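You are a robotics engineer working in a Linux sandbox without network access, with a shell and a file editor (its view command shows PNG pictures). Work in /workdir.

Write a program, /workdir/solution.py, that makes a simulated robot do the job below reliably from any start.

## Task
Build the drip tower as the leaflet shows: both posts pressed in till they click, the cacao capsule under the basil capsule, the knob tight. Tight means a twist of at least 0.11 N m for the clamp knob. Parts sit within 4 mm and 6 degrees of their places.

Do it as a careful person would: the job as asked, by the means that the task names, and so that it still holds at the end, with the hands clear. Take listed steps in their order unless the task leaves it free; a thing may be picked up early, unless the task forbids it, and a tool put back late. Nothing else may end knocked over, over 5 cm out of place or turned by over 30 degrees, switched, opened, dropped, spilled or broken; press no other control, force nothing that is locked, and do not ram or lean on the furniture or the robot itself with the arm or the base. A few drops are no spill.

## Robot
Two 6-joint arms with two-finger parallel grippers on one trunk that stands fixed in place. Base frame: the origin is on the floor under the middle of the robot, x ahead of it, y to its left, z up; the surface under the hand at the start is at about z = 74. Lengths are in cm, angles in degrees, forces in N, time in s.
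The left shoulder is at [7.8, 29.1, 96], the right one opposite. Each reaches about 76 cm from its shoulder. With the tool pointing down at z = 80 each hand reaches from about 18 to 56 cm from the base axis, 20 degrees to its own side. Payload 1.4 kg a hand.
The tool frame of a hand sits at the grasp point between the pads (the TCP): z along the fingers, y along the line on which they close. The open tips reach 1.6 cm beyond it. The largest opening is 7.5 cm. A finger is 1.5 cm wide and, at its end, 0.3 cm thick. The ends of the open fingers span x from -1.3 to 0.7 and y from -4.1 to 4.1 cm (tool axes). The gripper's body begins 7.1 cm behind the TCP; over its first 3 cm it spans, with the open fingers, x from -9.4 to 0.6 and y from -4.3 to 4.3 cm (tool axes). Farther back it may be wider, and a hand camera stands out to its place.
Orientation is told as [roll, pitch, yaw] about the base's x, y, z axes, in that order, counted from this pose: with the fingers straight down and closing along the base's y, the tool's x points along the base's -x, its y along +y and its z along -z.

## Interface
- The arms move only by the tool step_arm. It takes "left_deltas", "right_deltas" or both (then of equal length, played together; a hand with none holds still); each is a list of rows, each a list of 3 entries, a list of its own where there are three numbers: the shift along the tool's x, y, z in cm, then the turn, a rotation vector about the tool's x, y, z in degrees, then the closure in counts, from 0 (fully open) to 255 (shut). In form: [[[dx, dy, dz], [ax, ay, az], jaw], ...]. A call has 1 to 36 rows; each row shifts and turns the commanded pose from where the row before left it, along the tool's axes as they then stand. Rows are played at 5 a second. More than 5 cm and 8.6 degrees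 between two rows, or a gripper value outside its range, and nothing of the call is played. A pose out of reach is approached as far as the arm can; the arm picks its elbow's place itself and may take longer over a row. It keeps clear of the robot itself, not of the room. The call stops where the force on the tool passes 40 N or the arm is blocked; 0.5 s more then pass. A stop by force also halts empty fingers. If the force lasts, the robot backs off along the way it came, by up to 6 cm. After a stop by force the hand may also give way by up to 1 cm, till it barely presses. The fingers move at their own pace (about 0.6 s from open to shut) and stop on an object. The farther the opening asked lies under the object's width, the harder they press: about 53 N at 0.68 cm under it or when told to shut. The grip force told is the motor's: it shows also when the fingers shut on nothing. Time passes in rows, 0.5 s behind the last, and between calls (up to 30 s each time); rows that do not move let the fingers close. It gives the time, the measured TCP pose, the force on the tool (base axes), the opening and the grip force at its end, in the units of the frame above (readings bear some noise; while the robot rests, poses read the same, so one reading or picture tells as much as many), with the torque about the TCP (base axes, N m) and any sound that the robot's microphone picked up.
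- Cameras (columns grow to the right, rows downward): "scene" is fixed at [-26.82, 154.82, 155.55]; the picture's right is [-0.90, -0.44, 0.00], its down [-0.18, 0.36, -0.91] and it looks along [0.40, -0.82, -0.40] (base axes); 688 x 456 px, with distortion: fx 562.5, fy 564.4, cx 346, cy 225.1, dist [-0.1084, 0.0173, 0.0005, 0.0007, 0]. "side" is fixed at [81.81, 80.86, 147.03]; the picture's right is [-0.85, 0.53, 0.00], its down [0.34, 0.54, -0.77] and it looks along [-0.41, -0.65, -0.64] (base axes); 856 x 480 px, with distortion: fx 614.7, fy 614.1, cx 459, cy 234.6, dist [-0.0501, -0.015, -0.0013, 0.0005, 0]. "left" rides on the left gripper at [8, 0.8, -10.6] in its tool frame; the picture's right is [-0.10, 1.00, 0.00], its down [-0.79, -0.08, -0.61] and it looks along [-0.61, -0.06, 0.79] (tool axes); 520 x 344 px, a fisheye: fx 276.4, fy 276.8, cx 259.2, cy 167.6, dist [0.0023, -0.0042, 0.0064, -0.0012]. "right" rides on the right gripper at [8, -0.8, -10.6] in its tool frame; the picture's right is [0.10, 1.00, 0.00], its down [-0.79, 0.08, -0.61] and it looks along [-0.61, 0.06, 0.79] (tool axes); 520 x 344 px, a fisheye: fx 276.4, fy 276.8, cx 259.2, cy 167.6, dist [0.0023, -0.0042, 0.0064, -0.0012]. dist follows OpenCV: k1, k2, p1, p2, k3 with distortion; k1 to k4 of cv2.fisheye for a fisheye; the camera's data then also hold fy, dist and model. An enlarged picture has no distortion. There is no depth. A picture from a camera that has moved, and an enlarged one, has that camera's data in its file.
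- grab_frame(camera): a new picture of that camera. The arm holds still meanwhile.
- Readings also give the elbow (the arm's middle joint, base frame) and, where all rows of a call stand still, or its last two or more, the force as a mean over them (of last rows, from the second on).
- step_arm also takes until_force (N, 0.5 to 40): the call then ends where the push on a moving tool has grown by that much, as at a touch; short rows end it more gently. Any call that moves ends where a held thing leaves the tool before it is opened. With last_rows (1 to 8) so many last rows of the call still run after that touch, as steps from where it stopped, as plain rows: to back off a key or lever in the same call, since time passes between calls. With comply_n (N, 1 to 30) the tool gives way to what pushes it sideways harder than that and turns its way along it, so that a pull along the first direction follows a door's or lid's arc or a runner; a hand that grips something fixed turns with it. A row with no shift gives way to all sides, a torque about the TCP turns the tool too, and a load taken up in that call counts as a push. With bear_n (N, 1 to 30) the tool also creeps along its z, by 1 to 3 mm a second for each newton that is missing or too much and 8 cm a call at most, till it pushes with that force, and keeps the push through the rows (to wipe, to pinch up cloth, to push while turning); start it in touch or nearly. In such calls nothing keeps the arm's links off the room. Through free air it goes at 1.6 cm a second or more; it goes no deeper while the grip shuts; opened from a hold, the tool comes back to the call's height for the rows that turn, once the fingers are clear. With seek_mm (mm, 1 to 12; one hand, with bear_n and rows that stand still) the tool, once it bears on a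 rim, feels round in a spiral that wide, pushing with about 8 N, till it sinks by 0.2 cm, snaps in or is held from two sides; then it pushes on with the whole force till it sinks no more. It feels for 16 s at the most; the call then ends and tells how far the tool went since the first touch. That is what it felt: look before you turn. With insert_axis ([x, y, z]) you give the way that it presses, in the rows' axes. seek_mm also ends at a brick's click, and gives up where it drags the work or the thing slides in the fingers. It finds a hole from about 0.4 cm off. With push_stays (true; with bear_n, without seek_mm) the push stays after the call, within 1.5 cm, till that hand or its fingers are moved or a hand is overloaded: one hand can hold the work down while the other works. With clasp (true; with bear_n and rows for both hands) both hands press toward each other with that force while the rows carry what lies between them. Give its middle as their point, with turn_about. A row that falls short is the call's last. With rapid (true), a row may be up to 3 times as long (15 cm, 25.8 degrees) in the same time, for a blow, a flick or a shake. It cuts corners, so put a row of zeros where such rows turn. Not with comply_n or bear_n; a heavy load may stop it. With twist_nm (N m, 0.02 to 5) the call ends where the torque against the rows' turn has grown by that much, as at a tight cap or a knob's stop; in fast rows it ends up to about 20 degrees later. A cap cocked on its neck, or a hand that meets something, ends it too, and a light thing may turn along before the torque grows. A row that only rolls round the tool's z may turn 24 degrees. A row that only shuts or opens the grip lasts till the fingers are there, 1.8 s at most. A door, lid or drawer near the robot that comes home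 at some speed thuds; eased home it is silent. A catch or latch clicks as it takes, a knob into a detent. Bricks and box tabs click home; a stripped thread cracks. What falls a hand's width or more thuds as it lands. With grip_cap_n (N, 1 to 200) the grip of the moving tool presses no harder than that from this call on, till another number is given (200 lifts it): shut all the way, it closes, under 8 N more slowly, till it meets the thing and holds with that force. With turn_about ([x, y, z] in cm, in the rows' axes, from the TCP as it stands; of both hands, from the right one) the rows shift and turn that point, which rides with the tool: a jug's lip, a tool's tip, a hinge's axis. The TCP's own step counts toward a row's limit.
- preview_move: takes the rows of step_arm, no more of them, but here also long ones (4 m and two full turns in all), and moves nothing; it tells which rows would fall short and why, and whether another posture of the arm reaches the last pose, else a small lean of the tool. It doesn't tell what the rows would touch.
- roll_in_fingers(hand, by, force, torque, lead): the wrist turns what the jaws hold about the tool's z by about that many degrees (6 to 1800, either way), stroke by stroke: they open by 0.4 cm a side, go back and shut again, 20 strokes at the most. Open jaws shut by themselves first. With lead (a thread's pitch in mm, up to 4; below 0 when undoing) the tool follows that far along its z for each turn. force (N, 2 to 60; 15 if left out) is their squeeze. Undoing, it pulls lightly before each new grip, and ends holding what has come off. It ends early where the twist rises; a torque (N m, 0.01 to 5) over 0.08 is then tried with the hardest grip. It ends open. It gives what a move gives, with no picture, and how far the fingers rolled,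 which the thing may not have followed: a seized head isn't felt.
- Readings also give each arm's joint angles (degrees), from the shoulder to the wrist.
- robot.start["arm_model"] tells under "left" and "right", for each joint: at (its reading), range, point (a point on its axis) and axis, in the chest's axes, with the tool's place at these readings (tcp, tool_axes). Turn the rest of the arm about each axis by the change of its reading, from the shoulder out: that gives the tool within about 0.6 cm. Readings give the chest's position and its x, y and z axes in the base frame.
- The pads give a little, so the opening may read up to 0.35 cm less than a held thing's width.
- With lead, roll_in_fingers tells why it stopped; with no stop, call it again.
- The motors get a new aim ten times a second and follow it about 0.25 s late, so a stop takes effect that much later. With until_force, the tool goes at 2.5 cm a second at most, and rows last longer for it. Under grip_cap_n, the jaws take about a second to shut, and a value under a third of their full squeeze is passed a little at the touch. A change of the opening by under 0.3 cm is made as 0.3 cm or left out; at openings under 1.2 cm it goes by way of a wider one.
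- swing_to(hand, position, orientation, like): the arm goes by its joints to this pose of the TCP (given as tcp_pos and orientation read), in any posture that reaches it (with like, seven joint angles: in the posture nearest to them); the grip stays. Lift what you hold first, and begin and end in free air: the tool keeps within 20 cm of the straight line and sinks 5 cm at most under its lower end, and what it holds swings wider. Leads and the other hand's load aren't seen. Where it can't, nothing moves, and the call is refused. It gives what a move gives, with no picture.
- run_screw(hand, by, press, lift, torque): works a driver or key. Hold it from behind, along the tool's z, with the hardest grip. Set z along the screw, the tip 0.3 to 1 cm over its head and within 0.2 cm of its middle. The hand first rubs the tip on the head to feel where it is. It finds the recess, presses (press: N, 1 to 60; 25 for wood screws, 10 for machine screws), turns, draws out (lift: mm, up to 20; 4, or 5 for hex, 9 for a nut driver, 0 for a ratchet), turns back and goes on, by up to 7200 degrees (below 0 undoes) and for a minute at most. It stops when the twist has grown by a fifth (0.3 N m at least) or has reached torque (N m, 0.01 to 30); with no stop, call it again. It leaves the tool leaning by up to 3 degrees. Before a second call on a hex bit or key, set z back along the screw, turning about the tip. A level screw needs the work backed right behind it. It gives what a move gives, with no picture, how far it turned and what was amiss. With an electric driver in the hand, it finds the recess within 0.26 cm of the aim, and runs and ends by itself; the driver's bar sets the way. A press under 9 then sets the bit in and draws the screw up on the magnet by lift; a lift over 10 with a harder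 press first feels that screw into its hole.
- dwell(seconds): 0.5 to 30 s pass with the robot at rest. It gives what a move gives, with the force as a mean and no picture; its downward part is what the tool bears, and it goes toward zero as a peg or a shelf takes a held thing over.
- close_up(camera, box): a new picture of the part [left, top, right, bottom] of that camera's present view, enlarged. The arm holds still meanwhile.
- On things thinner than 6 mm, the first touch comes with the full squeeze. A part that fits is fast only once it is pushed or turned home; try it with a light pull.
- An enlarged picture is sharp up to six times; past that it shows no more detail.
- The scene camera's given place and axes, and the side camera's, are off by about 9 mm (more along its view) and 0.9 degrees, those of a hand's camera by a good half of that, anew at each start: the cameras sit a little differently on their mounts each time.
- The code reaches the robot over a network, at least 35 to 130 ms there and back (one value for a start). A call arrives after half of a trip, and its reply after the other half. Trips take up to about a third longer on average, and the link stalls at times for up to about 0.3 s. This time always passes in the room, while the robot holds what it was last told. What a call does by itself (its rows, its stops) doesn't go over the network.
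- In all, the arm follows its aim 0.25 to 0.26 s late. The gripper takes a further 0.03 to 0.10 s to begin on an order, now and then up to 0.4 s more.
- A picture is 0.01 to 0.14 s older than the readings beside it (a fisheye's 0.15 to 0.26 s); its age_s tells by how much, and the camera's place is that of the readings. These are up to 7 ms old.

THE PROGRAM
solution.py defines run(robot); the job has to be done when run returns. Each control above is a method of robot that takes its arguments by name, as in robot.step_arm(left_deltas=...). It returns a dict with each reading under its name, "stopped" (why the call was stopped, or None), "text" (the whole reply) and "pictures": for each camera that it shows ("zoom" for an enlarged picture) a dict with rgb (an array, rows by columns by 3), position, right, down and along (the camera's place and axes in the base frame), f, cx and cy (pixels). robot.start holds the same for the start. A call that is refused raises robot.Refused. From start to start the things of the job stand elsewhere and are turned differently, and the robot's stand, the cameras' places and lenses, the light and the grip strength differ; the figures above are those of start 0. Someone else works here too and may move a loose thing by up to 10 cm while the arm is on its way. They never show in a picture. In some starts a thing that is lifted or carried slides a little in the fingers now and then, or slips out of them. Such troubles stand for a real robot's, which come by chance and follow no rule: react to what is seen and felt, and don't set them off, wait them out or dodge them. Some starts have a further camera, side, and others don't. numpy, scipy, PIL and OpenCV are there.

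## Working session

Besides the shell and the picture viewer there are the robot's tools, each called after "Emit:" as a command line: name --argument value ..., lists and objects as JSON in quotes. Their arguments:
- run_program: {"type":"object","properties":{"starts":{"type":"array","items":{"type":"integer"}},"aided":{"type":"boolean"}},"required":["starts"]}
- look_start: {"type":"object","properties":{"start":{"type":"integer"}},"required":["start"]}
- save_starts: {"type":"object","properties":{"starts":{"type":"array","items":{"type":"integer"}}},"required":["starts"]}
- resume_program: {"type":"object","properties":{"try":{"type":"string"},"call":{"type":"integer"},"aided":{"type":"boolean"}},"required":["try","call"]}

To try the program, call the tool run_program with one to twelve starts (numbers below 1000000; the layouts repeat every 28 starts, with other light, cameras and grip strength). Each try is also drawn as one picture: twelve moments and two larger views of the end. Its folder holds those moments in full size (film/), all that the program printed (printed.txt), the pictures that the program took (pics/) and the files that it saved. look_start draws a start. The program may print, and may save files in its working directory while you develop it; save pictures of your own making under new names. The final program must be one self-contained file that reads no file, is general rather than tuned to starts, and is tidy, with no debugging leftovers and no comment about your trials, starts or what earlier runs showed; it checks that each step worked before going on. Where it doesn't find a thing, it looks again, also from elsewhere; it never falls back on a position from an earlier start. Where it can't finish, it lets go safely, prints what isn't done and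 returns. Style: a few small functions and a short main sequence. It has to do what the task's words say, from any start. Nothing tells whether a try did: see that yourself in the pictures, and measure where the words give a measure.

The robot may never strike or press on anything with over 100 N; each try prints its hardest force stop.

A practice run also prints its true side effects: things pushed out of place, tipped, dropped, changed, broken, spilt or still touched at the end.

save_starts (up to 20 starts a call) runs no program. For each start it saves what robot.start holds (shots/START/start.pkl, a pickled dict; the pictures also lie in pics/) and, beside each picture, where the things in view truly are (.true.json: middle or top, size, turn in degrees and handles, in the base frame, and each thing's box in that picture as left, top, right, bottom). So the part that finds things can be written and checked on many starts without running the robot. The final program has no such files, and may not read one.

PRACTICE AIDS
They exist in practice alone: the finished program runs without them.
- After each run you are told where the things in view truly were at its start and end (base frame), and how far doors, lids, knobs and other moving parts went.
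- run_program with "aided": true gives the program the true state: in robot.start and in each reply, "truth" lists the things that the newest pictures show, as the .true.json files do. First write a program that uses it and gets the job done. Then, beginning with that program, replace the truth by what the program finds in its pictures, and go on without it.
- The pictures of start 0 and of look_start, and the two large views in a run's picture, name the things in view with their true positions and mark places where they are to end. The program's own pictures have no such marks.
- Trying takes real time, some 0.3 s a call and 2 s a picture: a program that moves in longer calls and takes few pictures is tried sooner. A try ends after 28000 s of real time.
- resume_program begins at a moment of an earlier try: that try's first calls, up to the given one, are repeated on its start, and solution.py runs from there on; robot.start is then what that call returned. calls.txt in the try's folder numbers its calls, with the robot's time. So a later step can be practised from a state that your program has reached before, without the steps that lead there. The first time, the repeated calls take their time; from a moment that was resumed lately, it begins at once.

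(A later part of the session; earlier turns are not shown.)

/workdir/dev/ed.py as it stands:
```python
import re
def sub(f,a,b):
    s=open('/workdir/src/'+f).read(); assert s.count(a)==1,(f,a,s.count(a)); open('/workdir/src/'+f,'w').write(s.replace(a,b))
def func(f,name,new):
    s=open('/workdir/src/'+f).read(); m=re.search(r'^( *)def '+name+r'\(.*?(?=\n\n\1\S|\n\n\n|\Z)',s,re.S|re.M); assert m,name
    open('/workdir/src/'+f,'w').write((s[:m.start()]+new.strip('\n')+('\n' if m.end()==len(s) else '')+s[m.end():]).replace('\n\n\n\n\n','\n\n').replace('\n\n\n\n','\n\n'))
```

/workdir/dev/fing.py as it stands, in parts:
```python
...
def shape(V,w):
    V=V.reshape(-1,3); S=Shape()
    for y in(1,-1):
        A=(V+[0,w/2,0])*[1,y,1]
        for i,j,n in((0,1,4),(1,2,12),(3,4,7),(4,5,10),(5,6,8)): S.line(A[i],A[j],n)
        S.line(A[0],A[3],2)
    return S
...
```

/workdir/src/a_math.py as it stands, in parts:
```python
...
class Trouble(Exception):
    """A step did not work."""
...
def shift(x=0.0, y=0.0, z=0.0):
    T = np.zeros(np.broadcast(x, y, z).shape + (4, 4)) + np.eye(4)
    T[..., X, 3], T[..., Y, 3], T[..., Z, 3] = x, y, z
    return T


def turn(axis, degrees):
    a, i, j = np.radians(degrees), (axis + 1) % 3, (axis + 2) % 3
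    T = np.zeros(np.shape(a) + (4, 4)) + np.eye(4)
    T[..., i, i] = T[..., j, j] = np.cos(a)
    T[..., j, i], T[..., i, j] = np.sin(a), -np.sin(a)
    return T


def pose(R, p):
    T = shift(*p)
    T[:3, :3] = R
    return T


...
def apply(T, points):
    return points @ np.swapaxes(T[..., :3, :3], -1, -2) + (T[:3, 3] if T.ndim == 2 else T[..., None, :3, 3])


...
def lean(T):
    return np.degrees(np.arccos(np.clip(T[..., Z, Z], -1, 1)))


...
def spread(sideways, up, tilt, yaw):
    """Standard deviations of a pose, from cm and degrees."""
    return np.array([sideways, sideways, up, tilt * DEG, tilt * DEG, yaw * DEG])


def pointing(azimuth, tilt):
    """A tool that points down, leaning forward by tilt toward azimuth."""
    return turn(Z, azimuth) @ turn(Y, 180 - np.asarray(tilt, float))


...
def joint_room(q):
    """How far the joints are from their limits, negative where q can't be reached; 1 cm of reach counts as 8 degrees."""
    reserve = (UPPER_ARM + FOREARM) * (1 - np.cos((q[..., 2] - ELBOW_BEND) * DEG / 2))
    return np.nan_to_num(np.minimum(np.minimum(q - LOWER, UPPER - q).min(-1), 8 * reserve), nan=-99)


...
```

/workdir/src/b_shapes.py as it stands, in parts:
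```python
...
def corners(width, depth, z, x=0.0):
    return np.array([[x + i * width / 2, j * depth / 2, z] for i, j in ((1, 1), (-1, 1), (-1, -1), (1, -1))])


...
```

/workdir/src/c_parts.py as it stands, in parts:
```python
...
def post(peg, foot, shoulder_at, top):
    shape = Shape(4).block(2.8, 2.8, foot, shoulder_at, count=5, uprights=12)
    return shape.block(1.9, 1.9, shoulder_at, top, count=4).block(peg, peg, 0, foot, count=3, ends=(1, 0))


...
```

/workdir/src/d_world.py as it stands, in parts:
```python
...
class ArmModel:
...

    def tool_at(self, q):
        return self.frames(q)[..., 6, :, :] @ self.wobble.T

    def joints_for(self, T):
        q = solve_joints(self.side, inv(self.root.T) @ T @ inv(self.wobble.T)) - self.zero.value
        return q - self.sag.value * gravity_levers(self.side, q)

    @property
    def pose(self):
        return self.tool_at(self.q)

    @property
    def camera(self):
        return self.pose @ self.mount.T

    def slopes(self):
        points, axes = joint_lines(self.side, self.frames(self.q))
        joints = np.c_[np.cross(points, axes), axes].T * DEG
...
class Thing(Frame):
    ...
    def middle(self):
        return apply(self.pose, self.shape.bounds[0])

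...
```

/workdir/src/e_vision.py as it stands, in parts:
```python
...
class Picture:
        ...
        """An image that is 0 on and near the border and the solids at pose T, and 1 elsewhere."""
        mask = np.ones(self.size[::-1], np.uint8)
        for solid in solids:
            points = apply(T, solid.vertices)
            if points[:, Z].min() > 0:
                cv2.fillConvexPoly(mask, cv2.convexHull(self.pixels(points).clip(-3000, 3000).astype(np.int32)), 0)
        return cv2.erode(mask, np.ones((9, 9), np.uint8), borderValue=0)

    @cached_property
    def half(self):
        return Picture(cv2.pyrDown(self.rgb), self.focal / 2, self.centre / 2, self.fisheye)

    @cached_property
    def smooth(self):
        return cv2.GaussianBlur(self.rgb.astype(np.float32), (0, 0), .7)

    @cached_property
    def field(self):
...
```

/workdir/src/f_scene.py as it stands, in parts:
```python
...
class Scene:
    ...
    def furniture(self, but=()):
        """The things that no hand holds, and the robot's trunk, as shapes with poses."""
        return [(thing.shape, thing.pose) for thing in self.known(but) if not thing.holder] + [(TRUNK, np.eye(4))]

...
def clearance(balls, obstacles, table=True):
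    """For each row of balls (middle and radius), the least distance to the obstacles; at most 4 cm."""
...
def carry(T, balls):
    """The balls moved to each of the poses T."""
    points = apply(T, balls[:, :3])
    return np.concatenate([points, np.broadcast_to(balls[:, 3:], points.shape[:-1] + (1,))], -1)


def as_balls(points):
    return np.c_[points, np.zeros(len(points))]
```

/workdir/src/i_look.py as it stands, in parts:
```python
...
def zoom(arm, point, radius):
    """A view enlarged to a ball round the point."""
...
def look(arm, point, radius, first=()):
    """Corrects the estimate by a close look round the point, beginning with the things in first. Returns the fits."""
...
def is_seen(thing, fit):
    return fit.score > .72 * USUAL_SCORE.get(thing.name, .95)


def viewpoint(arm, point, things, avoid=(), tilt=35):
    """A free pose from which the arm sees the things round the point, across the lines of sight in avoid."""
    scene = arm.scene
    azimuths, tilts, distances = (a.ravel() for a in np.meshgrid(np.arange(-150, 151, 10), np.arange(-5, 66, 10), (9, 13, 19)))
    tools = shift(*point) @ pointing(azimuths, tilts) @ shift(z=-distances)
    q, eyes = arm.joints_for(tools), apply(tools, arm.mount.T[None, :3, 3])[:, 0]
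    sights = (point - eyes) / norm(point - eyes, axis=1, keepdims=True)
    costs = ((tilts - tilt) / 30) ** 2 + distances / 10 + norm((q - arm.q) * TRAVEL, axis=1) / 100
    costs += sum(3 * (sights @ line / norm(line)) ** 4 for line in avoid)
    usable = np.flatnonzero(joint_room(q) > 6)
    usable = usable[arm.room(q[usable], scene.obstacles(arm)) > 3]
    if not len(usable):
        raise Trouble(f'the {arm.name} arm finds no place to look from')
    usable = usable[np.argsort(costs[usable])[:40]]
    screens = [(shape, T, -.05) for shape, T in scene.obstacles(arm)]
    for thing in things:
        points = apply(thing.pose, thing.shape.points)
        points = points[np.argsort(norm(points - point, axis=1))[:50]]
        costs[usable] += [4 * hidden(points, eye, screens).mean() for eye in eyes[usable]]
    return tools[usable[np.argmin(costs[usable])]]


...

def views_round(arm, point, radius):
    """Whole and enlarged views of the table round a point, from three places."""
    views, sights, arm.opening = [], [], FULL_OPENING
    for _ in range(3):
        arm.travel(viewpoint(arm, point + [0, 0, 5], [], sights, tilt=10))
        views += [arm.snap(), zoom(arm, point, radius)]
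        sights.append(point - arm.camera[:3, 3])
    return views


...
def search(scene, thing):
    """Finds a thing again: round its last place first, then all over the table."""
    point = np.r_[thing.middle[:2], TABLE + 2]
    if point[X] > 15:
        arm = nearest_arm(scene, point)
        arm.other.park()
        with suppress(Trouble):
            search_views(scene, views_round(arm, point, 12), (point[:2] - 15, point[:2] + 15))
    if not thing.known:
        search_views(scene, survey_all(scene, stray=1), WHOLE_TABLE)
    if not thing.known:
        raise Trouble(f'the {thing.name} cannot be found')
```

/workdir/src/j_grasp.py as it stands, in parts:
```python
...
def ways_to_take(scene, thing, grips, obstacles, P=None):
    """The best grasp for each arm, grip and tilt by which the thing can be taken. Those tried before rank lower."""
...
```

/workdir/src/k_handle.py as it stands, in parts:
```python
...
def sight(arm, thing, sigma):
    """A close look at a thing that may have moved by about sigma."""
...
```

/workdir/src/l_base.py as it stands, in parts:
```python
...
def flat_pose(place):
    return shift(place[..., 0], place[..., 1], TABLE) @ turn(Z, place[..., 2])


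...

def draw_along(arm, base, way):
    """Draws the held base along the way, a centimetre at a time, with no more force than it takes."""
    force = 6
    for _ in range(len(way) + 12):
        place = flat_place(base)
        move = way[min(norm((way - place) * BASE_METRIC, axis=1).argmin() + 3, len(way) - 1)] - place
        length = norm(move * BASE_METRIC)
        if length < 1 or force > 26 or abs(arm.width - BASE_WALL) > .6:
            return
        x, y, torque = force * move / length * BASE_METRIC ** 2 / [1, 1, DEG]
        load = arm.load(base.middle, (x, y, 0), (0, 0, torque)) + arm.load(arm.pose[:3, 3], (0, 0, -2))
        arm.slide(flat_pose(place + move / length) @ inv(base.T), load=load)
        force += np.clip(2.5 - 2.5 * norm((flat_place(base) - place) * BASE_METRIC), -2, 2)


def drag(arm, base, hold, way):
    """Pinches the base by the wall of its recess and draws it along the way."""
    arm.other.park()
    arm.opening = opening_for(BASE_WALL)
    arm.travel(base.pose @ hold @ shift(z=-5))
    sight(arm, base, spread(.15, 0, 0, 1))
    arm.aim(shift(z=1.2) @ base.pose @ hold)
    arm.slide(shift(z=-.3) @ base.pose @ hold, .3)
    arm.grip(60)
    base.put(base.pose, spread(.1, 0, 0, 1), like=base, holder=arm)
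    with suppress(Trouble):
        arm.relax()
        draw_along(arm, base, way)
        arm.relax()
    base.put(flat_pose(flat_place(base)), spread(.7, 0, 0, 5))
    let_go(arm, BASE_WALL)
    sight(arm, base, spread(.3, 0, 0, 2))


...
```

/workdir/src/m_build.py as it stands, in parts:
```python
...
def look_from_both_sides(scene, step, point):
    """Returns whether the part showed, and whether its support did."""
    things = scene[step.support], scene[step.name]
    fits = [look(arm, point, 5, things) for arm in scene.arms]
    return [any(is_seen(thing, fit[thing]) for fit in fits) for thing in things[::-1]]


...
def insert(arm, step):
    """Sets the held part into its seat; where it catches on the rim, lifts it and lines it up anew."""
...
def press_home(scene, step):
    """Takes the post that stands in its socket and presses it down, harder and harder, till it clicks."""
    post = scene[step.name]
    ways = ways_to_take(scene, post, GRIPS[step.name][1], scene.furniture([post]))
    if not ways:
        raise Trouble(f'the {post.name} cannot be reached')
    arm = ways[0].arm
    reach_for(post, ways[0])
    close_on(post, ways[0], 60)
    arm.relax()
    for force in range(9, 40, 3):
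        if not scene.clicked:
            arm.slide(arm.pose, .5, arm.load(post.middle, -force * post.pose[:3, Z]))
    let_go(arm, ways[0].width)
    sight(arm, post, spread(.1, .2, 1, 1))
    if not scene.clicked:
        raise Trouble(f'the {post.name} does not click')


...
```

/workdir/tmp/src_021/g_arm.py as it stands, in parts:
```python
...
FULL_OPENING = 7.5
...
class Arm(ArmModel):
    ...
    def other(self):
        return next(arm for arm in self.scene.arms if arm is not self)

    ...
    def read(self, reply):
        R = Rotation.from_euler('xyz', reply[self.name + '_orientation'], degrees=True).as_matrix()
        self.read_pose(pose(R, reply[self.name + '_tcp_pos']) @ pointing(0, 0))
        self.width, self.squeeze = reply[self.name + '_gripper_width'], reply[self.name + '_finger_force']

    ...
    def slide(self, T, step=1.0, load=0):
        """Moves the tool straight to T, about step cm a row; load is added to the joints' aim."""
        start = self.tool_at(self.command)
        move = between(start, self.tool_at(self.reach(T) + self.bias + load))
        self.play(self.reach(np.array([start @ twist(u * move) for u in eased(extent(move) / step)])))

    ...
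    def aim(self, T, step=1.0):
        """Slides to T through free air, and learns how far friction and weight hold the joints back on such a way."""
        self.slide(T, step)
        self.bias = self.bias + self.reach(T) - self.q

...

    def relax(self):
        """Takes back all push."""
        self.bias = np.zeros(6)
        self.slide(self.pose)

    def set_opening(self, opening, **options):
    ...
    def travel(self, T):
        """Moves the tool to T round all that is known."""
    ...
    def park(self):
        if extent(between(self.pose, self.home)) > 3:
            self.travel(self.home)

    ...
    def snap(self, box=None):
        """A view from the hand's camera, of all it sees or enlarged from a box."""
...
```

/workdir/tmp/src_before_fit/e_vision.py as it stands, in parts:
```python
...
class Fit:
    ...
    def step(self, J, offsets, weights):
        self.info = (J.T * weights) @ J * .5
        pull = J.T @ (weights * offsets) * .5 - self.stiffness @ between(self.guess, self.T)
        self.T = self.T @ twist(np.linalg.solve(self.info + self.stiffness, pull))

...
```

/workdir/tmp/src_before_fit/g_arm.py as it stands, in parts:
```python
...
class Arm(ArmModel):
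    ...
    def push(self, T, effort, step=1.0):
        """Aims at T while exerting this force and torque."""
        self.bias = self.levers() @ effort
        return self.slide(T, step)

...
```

```bash
cd /workdir/dev; tail -qn1 ../runs/022_*/printed.txt; python - <<'E'
from ed import *
# blocked stops
sub('g_arm.py','''    def relax(self):
        """Takes back all push."""
        self.bias = np.zeros(6)
        self.slide(self.pose)
''','''    def push(self, T, load, step=1.0):
        """Slides toward T with a load. That the arm counts as blocked does no harm here."""
        try:
            self.slide(T, step, load)
        except Stopped as stop:
            if 'blocked' not in str(stop):
                raise

    def relax(self):
        """Takes back all push."""
        self.bias = np.zeros(6)
        with suppress(Stopped):
            self.slide(self.pose)
''')
sub('m_build.py',"arm.slide(arm.pose, .5, arm.load(post.middle, -force * post.pose[:3, Z]))","arm.push(arm.pose, arm.load(post.middle, -force * post.pose[:3, Z]), .5)")
sub('l_base.py','''        load = arm.load(base.middle, (x, y, 0), (0, 0, torque)) + arm.load(arm.pose[:3, 3], (0, 0, -2))
        arm.slide(flat_pose(place + move / length) @ inv(base.T), load=load)
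''','''        load = arm.load(base.middle, (x, y, 0), (0, 0, torque)) + arm.load(arm.pose[:3, 3], (0, 0, -3 - .15 * force))
        arm.push(flat_pose(place + move / length) @ inv(base.T), load)
''')
sub('l_base.py','''    arm.slide(shift(z=-.3) @ base.pose @ hold, .3)
''','''    arm.push(shift(z=-.2) @ base.pose @ hold, arm.load(arm.pose[:3, 3], (0, 0, -4)), .3)
''')
sub('l_base.py','''        arm.relax()
        draw_along(arm, base, way)
        arm.relax()
''','''        draw_along(arm, base, way)
    arm.relax()
''')
# viewpoints
sub('i_look.py','def viewpoint(arm, point, things, avoid=(), tilt=35):','def viewpoint(arm, point, things, avoid=(), tilt=35, ranges=(9, 13, 19)):')
sub('i_look.py',"np.arange(-5, 66, 10), (9, 13, 19)))","np.arange(-5, 66, 10), ranges))")
sub('i_look.py',"@ shift(z=-distances)","@ shift((distances - 9) / 2, 0, -distances)")
func('i_look.py','views_round','''
def views_round(arm, thing, point, radius):
    """Whole and enlarged views of the table round the point where a thing was, from three places."""
    views, sights, arm.opening = [], [], FULL_OPENING
    for _ in range(3):
        arm.travel(viewpoint(arm, point, [thing], sights, tilt=10, ranges=(15, 20, 26)))
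        views += [arm.snap(), zoom(arm, point, radius)]
        sights.append(point - arm.camera[:3, 3])
    return views
''')
sub('i_look.py',"views_round(arm, point, 12)","views_round(arm, thing, point, 12)")
sub('i_look.py',"    return fit.score > .72 * USUAL_SCORE.get(thing.name, .95)","    return fit.score > max((.62 if thing.holder else .72) * USUAL_SCORE.get(thing.name, .95), SEEN)")
sub('m_build.py','''    """Returns whether the part showed, and whether its support did."""
    things = scene[step.support], scene[step.name]
    fits = [look(arm, point, 5, things) for arm in scene.arms]
    return [any(is_seen(thing, fit[thing]) for fit in fits) for thing in things[::-1]]
''','''    """Returns whether the part showed, and whether its support did or else the parts that hide the support."""
    part, support = scene[step.name], scene[step.support]
    looks = [look(arm, point, 5, (support, part)) for arm in scene.arms]
    seen = {thing for fits in looks for thing in fits if is_seen(thing, fits[thing])}
    covered = all(fits[support].count < 25 for fits in looks) and not seen.isdisjoint(scene.built)
    return part in seen, support in seen or covered
''')
E
cat > ../src/l_pull.py <<'E'


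# ---------------------------------------------------------------- pulling a flat thing nearer with the shut fingertips

TIP_CORNERS = corners(1.4, .56, 1.47)
HOLLOWS = {BASE: (RECESS_X, 2.4, 1.5), SMALL_ARM: (ARM_REACH, .3, 1), LARGE_ARM: (ARM_REACH, .3, 1.2)}  # x, z and play


def fingertip(T):
    """The lowest point of the shut fingertips."""
    points = apply(T, TIP_CORNERS)
    weights = np.exp(-(points[..., Z:] - points[..., Z:].min(-2, keepdims=True)) / .05)
    return (points * weights).sum(-2) / weights.sum(-2)


def touches():
    """Tool poses, also rolled ones, with the shut fingertips resting on the origin."""
    azimuths, tilts, rolls = (a.ravel() for a in np.mgrid[-90:91:10, 10:71:5, -100:101:25])
    tools = pointing(azimuths, tilts) @ turn(Z, rolls)
    return shift(*-fingertip(tools).T) @ tools


def catches(thing, direction):
    """Where the fingertips can catch the thing: each point, the way from there to the touch, and the longest stroke."""
    if thing.name in HOLLOWS and lean(thing.pose) < 10:
        x, z, play = HOLLOWS[thing.name]
        return [(apply(thing.pose, np.array([x, 0, z])) + play * direction, 0, 6)]
    skin = apply(thing.pose, thing.shape.skin)
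    edge = np.r_[thing.middle[:2], TABLE + .6] - ((thing.middle - skin) @ direction).max() * direction
    hole = np.r_[thing.middle[:2], skin[:, Z].max()] - .3 * direction
    return [(edge - gap * direction, gap, 6) for gap in (1, 2.3)] + [(hole, 0, 2)]


def plan_pull(scene, thing, move):
    """How the fingertips can make most of the move: its worth, the arm, the tool's pose and the stroke."""
    direction, plans = move / norm(move), []
    for arm, (point, gap, longest) in itertools.product(scene.arms, catches(thing, direction)):
        starts = shift(*point) @ touches()
        tools = shift(*np.outer(direction, np.arange(round(min(norm(move), longest)) + 1)))[:, None] @ starts
        q = arm.joints_for(np.concatenate([tools[:1] @ shift(z=-5), shift(z=1.2) @ tools[:1], tools]))
        usable = np.minimum.accumulate(joint_room(q) > 3)
        if gap and usable[2].any():
            usable[2, usable[2]] = clearance(arm.balls(q[2, usable[2]], 0), [(thing.shape, thing.pose)], False) > .1
        if usable[4].any():
            balls = arm.balls(q[usable], 0)
            over_table = (balls[..., Z] - balls[..., 3] - TABLE - .8 * (balls[..., 3] > 0)).min(-1)
            usable[usable] = (clearance(balls, scene.furniture([thing]), False) > .8) & (over_table > 0)
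            lengths = np.minimum.accumulate(usable).sum(0) - 3
            worth = lengths * (lengths > 1) / (1 + ((180 - lean(starts)) / 50) ** 2 + 4 / joint_room(q[2]).clip(1))
            plans.append((worth.max(), arm, starts[worth.argmax()], (lengths[worth.argmax()] + gap) * direction))
    return max(plans, key=lambda plan: plan[0], default=[0])


def pull(thing, arm, T, move):
    """Lays the fingertips into or behind the thing and draws them by move, with no more force than it takes."""
    offset, direction, force, gone = T[:3, 3] - thing.middle, move / norm(move), 0, 0
    arm.other.park()
    arm.opening = 0
    arm.travel(T @ shift(z=-5))
    sight(arm, thing, spread(.15, .02, .3, 1))
    T = pose(T[:3, :3], thing.middle + offset)
    start, press = fingertip(T), 3 * (fingertip(T)[Z] > TABLE + .9)
    arm.aim(shift(z=1.2) @ T)
    arm.push(T, arm.load(start, (0, 0, -press)), .3)
    for _ in range(24):
        load = arm.load(fingertip(arm.pose), force * direction - [0, 0, press + .25 * force])
        arm.push(shift(*min(gone + 1, norm(move)) * direction) @ T, load)
        before, made = gone, fingertip(arm.pose) - start
        gone = max(made @ direction, 0)
        force = max(force + np.clip(2.5 - 3 * (gone - before), -2, 2), 0)
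        if gone > norm(move) - .5 or force > 26 or abs(made[Z]) > .9:
            break
    arm.relax()
    arm.slide(shift(z=2) @ arm.pose)
    arm.opening = FULL_OPENING
    arm.slide(arm.pose @ shift(z=-5))
    thing.T = shift(*.7 * gone * direction) @ thing.T
    sight(arm, thing, spread(.3 + gone / 6, 0, 0, 2 + gone))


def pull_nearer(scene, thing, grips):
    """Slides a flat thing toward where it can be taken."""
    obstacles, options = scene.furniture([thing]), []
    for azimuth in np.radians(range(90, 271, 15)):
        moves = np.outer(np.arange(13), [np.cos(azimuth), np.sin(azimuth), 0])
        poses = shift(*moves.T) @ thing.pose
        gaps = clearance(carry(poses, as_balls(thing.shape.skin)), obstacles, False)
        for length in range(3, np.minimum.accumulate(gaps >= min(gaps[0], 1.2)).sum(), 3):
            ways = ways_to_take(scene, thing, grips, obstacles, poses[length])
            distance = min(norm((poses[length] - arm.root.T)[:2, 3]) for arm in scene.arms)
            options.append((min([12] + [way.cost for way in ways]) + length / 6 + distance / 4, moves[length]))
    for _, move in sorted(options, key=lambda option: option[0]):
        worth, *plan = plan_pull(scene, thing, move)
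        if worth > 0:
            return pull(thing, *plan)
    raise Trouble(f'the {thing.name} is out of reach')
E
cat > build.py <<'E'
"""build.py [final|dev]: writes /workdir/solution.py"""
import sys,glob
if sys.argv[1]=='final':
    open('/workdir/solution.py','w').write(''.join(open(f).read() for f in sorted(glob.glob('/workdir/src/[a-z]_*.py'))))
else:
    open('/workdir/solution.py','w').write("import sys; sys.path.insert(0,'/workdir/dev')\nfrom harness import run\n")
E
cat ../solution.py lib.py; export OMP_NUM_THREADS=1 OPENBLAS_NUM_THREADS=1; (python dry.py 7 11 > /tmp/d1 2>&1 &  python dry.py 10 19 > /tmp/d2 2>&1; wait); cat /tmp/d1 /tmp/d2
```

```text
0 built; calls 265 wall 385 cpu 63 MB 533
15 built; calls 1349 wall 2328 cpu 115 MB 522
15 built; calls 1163 wall 2020 cpu 138 MB 576
15 built; calls 1123 wall 2095 cpu 146 MB 593
9 built; calls 1650 wall 1690 cpu 222 MB 551
0 built; calls 262 wall 375 cpu 61 MB 482
import sys; sys.path.insert(0,'/workdir/dev')
from harness import run
"""dev: load the src modules into one namespace (file names kept for tracebacks)"""
import glob, sys, types, os
def load(root='/workdir/src'):
    m=types.ModuleType('tower'); sys.modules['tower']=m
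    for f in sorted(glob.glob(root+'/[a-z]_*.py')): exec(compile(open(f).read(),f,'exec'),m.__dict__)
    return m
7 21s basil:r10(1) >(34,-20) small:l10(5) >(45,43) PULL:base:l40[-5.8  1.6] PULL:base:l30[-5.8  1.6] PULL:base:l25[-5.8  1.6] drag:l30x4 drag:r35x30 flask:l15(1) funne:l20(1) long:r45(3) small:l25(2) short:r35(3) glass:l45(3) filte:l30(2) cacao:r20(2) basil:r20(2) sprea:l25(2) large:r30(3) knob:r35(2) reser:l30(2) lid:l35(3) needl:r40(4)
11 18s sprea:r15(1) >(43,-32) small:r10(2) >(45,-44) drag:l20x18 drag:l10x12 flask:l15(1) funne:l35(2) long:r35(2) small:r25(2) short:r30(2) glass:l25(2) filte:l40(3) cacao:r20(2) basil:r25(2) sprea:r20(2) PULL:arm:l50[-3.   5.2] knob:r20(1) >(43,-17) large:r45(6) >(48,-29) large:r35(3) knob:r35(2) reser:l30(2) lid:l35(3) needl:r40(4)
10 20s flask:l15(1) >(34,16) PULL:base:l30[-6.  0.] drag:l40x4 PULL:base:l20[-5.8  1.6] small:r15(2) >(45,-23) drag:r40x26 drag:l15x14 flask:l15(1) funne:l25(1) long:r60(6) small:r20(2) short:r50(4) glass:l30(2) filte:l25(2) cacao:r25(2) basil:r20(2) sprea:l25(2) large:r30(6) knob:r35(2) reser:l30(2) lid:l50(6) needl:r45(4)
19 20s drag:l15x20 drag:r10x6 flask:l20(1) funne:l25(1) long:r40(3) small:r20(2) short:r30(2) glass:r30(2) filte:l25(2) cacao:r20(2) basil:r30(3) PULL:spreader:l50[-2.  0.] PULL:spreader:l45[-1.7  1. ] PULL:spreader:l45[-2.  0.] PULL:spreader:l55[-6.1 -1.6] PULL:spreader:l30[-1.4  1.4] sprea:l35(4) large:r45(5) knob:l40(2) reser:l40(3) lid:l35(2) needl:r40(3)
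```

```bash
cd /workdir/dev; python - <<'E'
from ed import *
sub('e_vision.py','''    @cached_property
    def smooth(self):''','''    @property
    @lru_cache(20)
    def smooth(self):''')
sub('e_vision.py','''    @cached_property
    def field(self):''','''    @property
    @lru_cache(8)
    def field(self):''')
E
cat t6.py rec.py off.py; free -m; nproc
```

```text
from off import *
for run in sys.argv[1:]:
    sc,whole,enl,tr=load_views('../runs/'+run); t=time.time()
    J=m.judge; log=[]
    def jj(scene,views,thing,T):
        s=J(scene,views,thing,T); log.append((thing.name,s,T)); return s
    m.judge=jj
    learn_scene(sc,whole+enl); G=tpose(tr[BASE])@inv(sc[BASE].T); m.judge=J
    out=[]
    for n,th in sc.things.items():
        if not th.known: out.append(n+':MISS'); continue
        L=[(s,norm(apply(T,th.shape.bounds[0])-th.middle)<1 and T[:3,2]@th.T[:3,2]>.9 and (th.shape.symmetry>1 or T[:3,0]@th.T[:3,0]>.9)) for k,s,T in log if k==n]
        if L: out.append(f"{n.split()[-1][:3]} {max([s for s,g in L if g]+[0])*100:.0f}/{max([s for s,g in L if not g]+[0])*100:.0f}")
        if n in RACKED: continue
        e=norm((apply(G,th.middle)-tr[n]['centre'])[:2])
        if e>.45 or tr[n]['tilt']>3 or lean(th.T)>3: out.append(f"[{n}:{e:.2f} lean {lean(th.T):.0f}/{tr[n]['tilt']}]")
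    print(run,f'{time.time()-t:.0f}s',*out,round(review(sc,enl,sc.known()),3))
"""dev: recorder / replayer of robot replies"""
import pickle, cv2, numpy as np, time, os
def pack(r):
    r=dict(r)
    if r.get('pictures'): r['pictures']={k:{**p,'rgb':cv2.imencode('.png',p['rgb'],[cv2.IMWRITE_PNG_COMPRESSION,1])[1]} for k,p in r['pictures'].items()}
    return r
def unpack(r):
    r=dict(r)
    if r.get('pictures'): r['pictures']={k:{**p,'rgb':cv2.imdecode(p['rgb'],1)} for k,p in r['pictures'].items()}
    return r
class Recorder:
    def __init__(s,robot,path='calls.pkl'):
        s.robot,s.start,s.Refused,s.n,s.last=robot,robot.start,robot.Refused,0,robot.start; s.f=open(path,'wb'); pickle.dump(('start',{},pack(robot.start)),s.f); s.truth={}; s.note(robot.start)
    def note(s,r):
        for t in r.get('truth') or []: s.truth[t['name']]=t
    def __getattr__(s,name):
        if name.startswith('_'): raise AttributeError(name)
        def call(**kw):
            r=getattr(s.robot,name)(**kw); s.n+=1; s.last=r; s.note(r); pickle.dump((name,kw,pack(r)),s.f); s.f.flush(); return r
        return call
def calls(run):
    f=open(run+'/calls.pkl','rb'); out=[]
    while True:
        try: out.append(pickle.load(f))
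        except (EOFError,pickle.UnpicklingError): return out
class End(BaseException): pass
class Replay:
    class Refused(Exception): pass
    def __init__(s,run,n=0,stop=10**9):
        s.log=calls(run); s.start=s.last=unpack(s.log[0][2]); s.n=n; s.stop=min(stop,len(s.log)-1); s.truth={}; s.note(s.start)
    note=Recorder.note
    def __getattr__(s,name):
        if name.startswith('_'): raise AttributeError(name)
        def call(**kw):
            if s.n>=s.stop: raise End('end')
            s.n+=1; k,a,r=s.log[s.n]
            if k!=name: raise End(f'diverged at {s.n}: {k} recorded, {name} asked')
            s.last=unpack(r); s.note(r); return s.last
        return call
import sys,time,pickle,glob; sys.path.insert(0,'/workdir/dev')
import lib,rec,numpy as np,cv2,json
np.set_printoptions(precision=2,suppress=True,linewidth=200)
m=lib.load(); globals().update({k:v for k,v in m.__dict__.items() if not k.startswith('__')})
def truth(s):
    th={}
    for f in glob.glob(f'/workdir/shots/{s}/pics/*.true.json'):
        for t in json.load(open(f))['things']: th[t['name']]=t
    return th
def tpose(t):
    T=shift(*t['centre'][:2],t['foot_top_z'][0])@turn(Z,t['yaw'])
    return T@shift({SMALL_ARM:-5.2,LARGE_ARM:-5.35}.get(t['name'],0))
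def load_views(run):
    log=rec.calls(run)
    class R:
        start=rec.unpack(log[0][2])
        def grab_frame(**k): return R.r
        close_up=grab_frame
    sc=Scene(); arms={n:Arm(R,sc,n) for n in('left','right')}; whole=[]; enl=[]
    for k,a,r in log[1:]:
        if k=='step_arm':
            for x in sc.arms: x.read(r)
        else: R.r=rec.unpack(r); (whole if k=='grab_frame' else enl).append(arms[a['camera']].snap())
    return sc,whole,enl,{t['name']:t for t in R.start['truth']}
def overlay(sc,view,k=1,things=None,gam=.8):
    with view:
        p=view.picture; im=cv2.resize((255*(p.rgb[:,:,::-1]/255)**gam).astype(np.uint8),None,fx=k,fy=k,interpolation=cv2.INTER_CUBIC)
        for t in things or sc.known():
            T=inv(view.arm.camera)@t.pose; P,_=visible_edges(p,t.shape,T,sc.screens(view.arm,[t])+[(t.shape,T,-.03)])
            for x,y in p.pixels(apply(T,P)): cv2.circle(im,(int((x*k+(k-1)/2)*16),int((y*k+(k-1)/2)*16)),14,(255,0,255),-1,cv2.LINE_AA,4)
    return im
def sheet(ims,cols,path='/workdir/tmp/a.png'):
    h,w=max(i.shape[0] for i in ims),max(i.shape[1] for i in ims); ims=[cv2.copyMakeBorder(i,0,h-i.shape[0],0,w-i.shape[1],0) for i in ims]; ims+=[ims[0]*0]*(-len(ims)%cols)
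    cv2.imwrite(path,np.vstack([np.hstack(ims[i:i+cols]) for i in range(0,len(ims),cols)]))
               total        used        free      shared  buff/cache   available
Mem:            3984         376        3556          13         292        3608
Swap:              0           0           0
2
```

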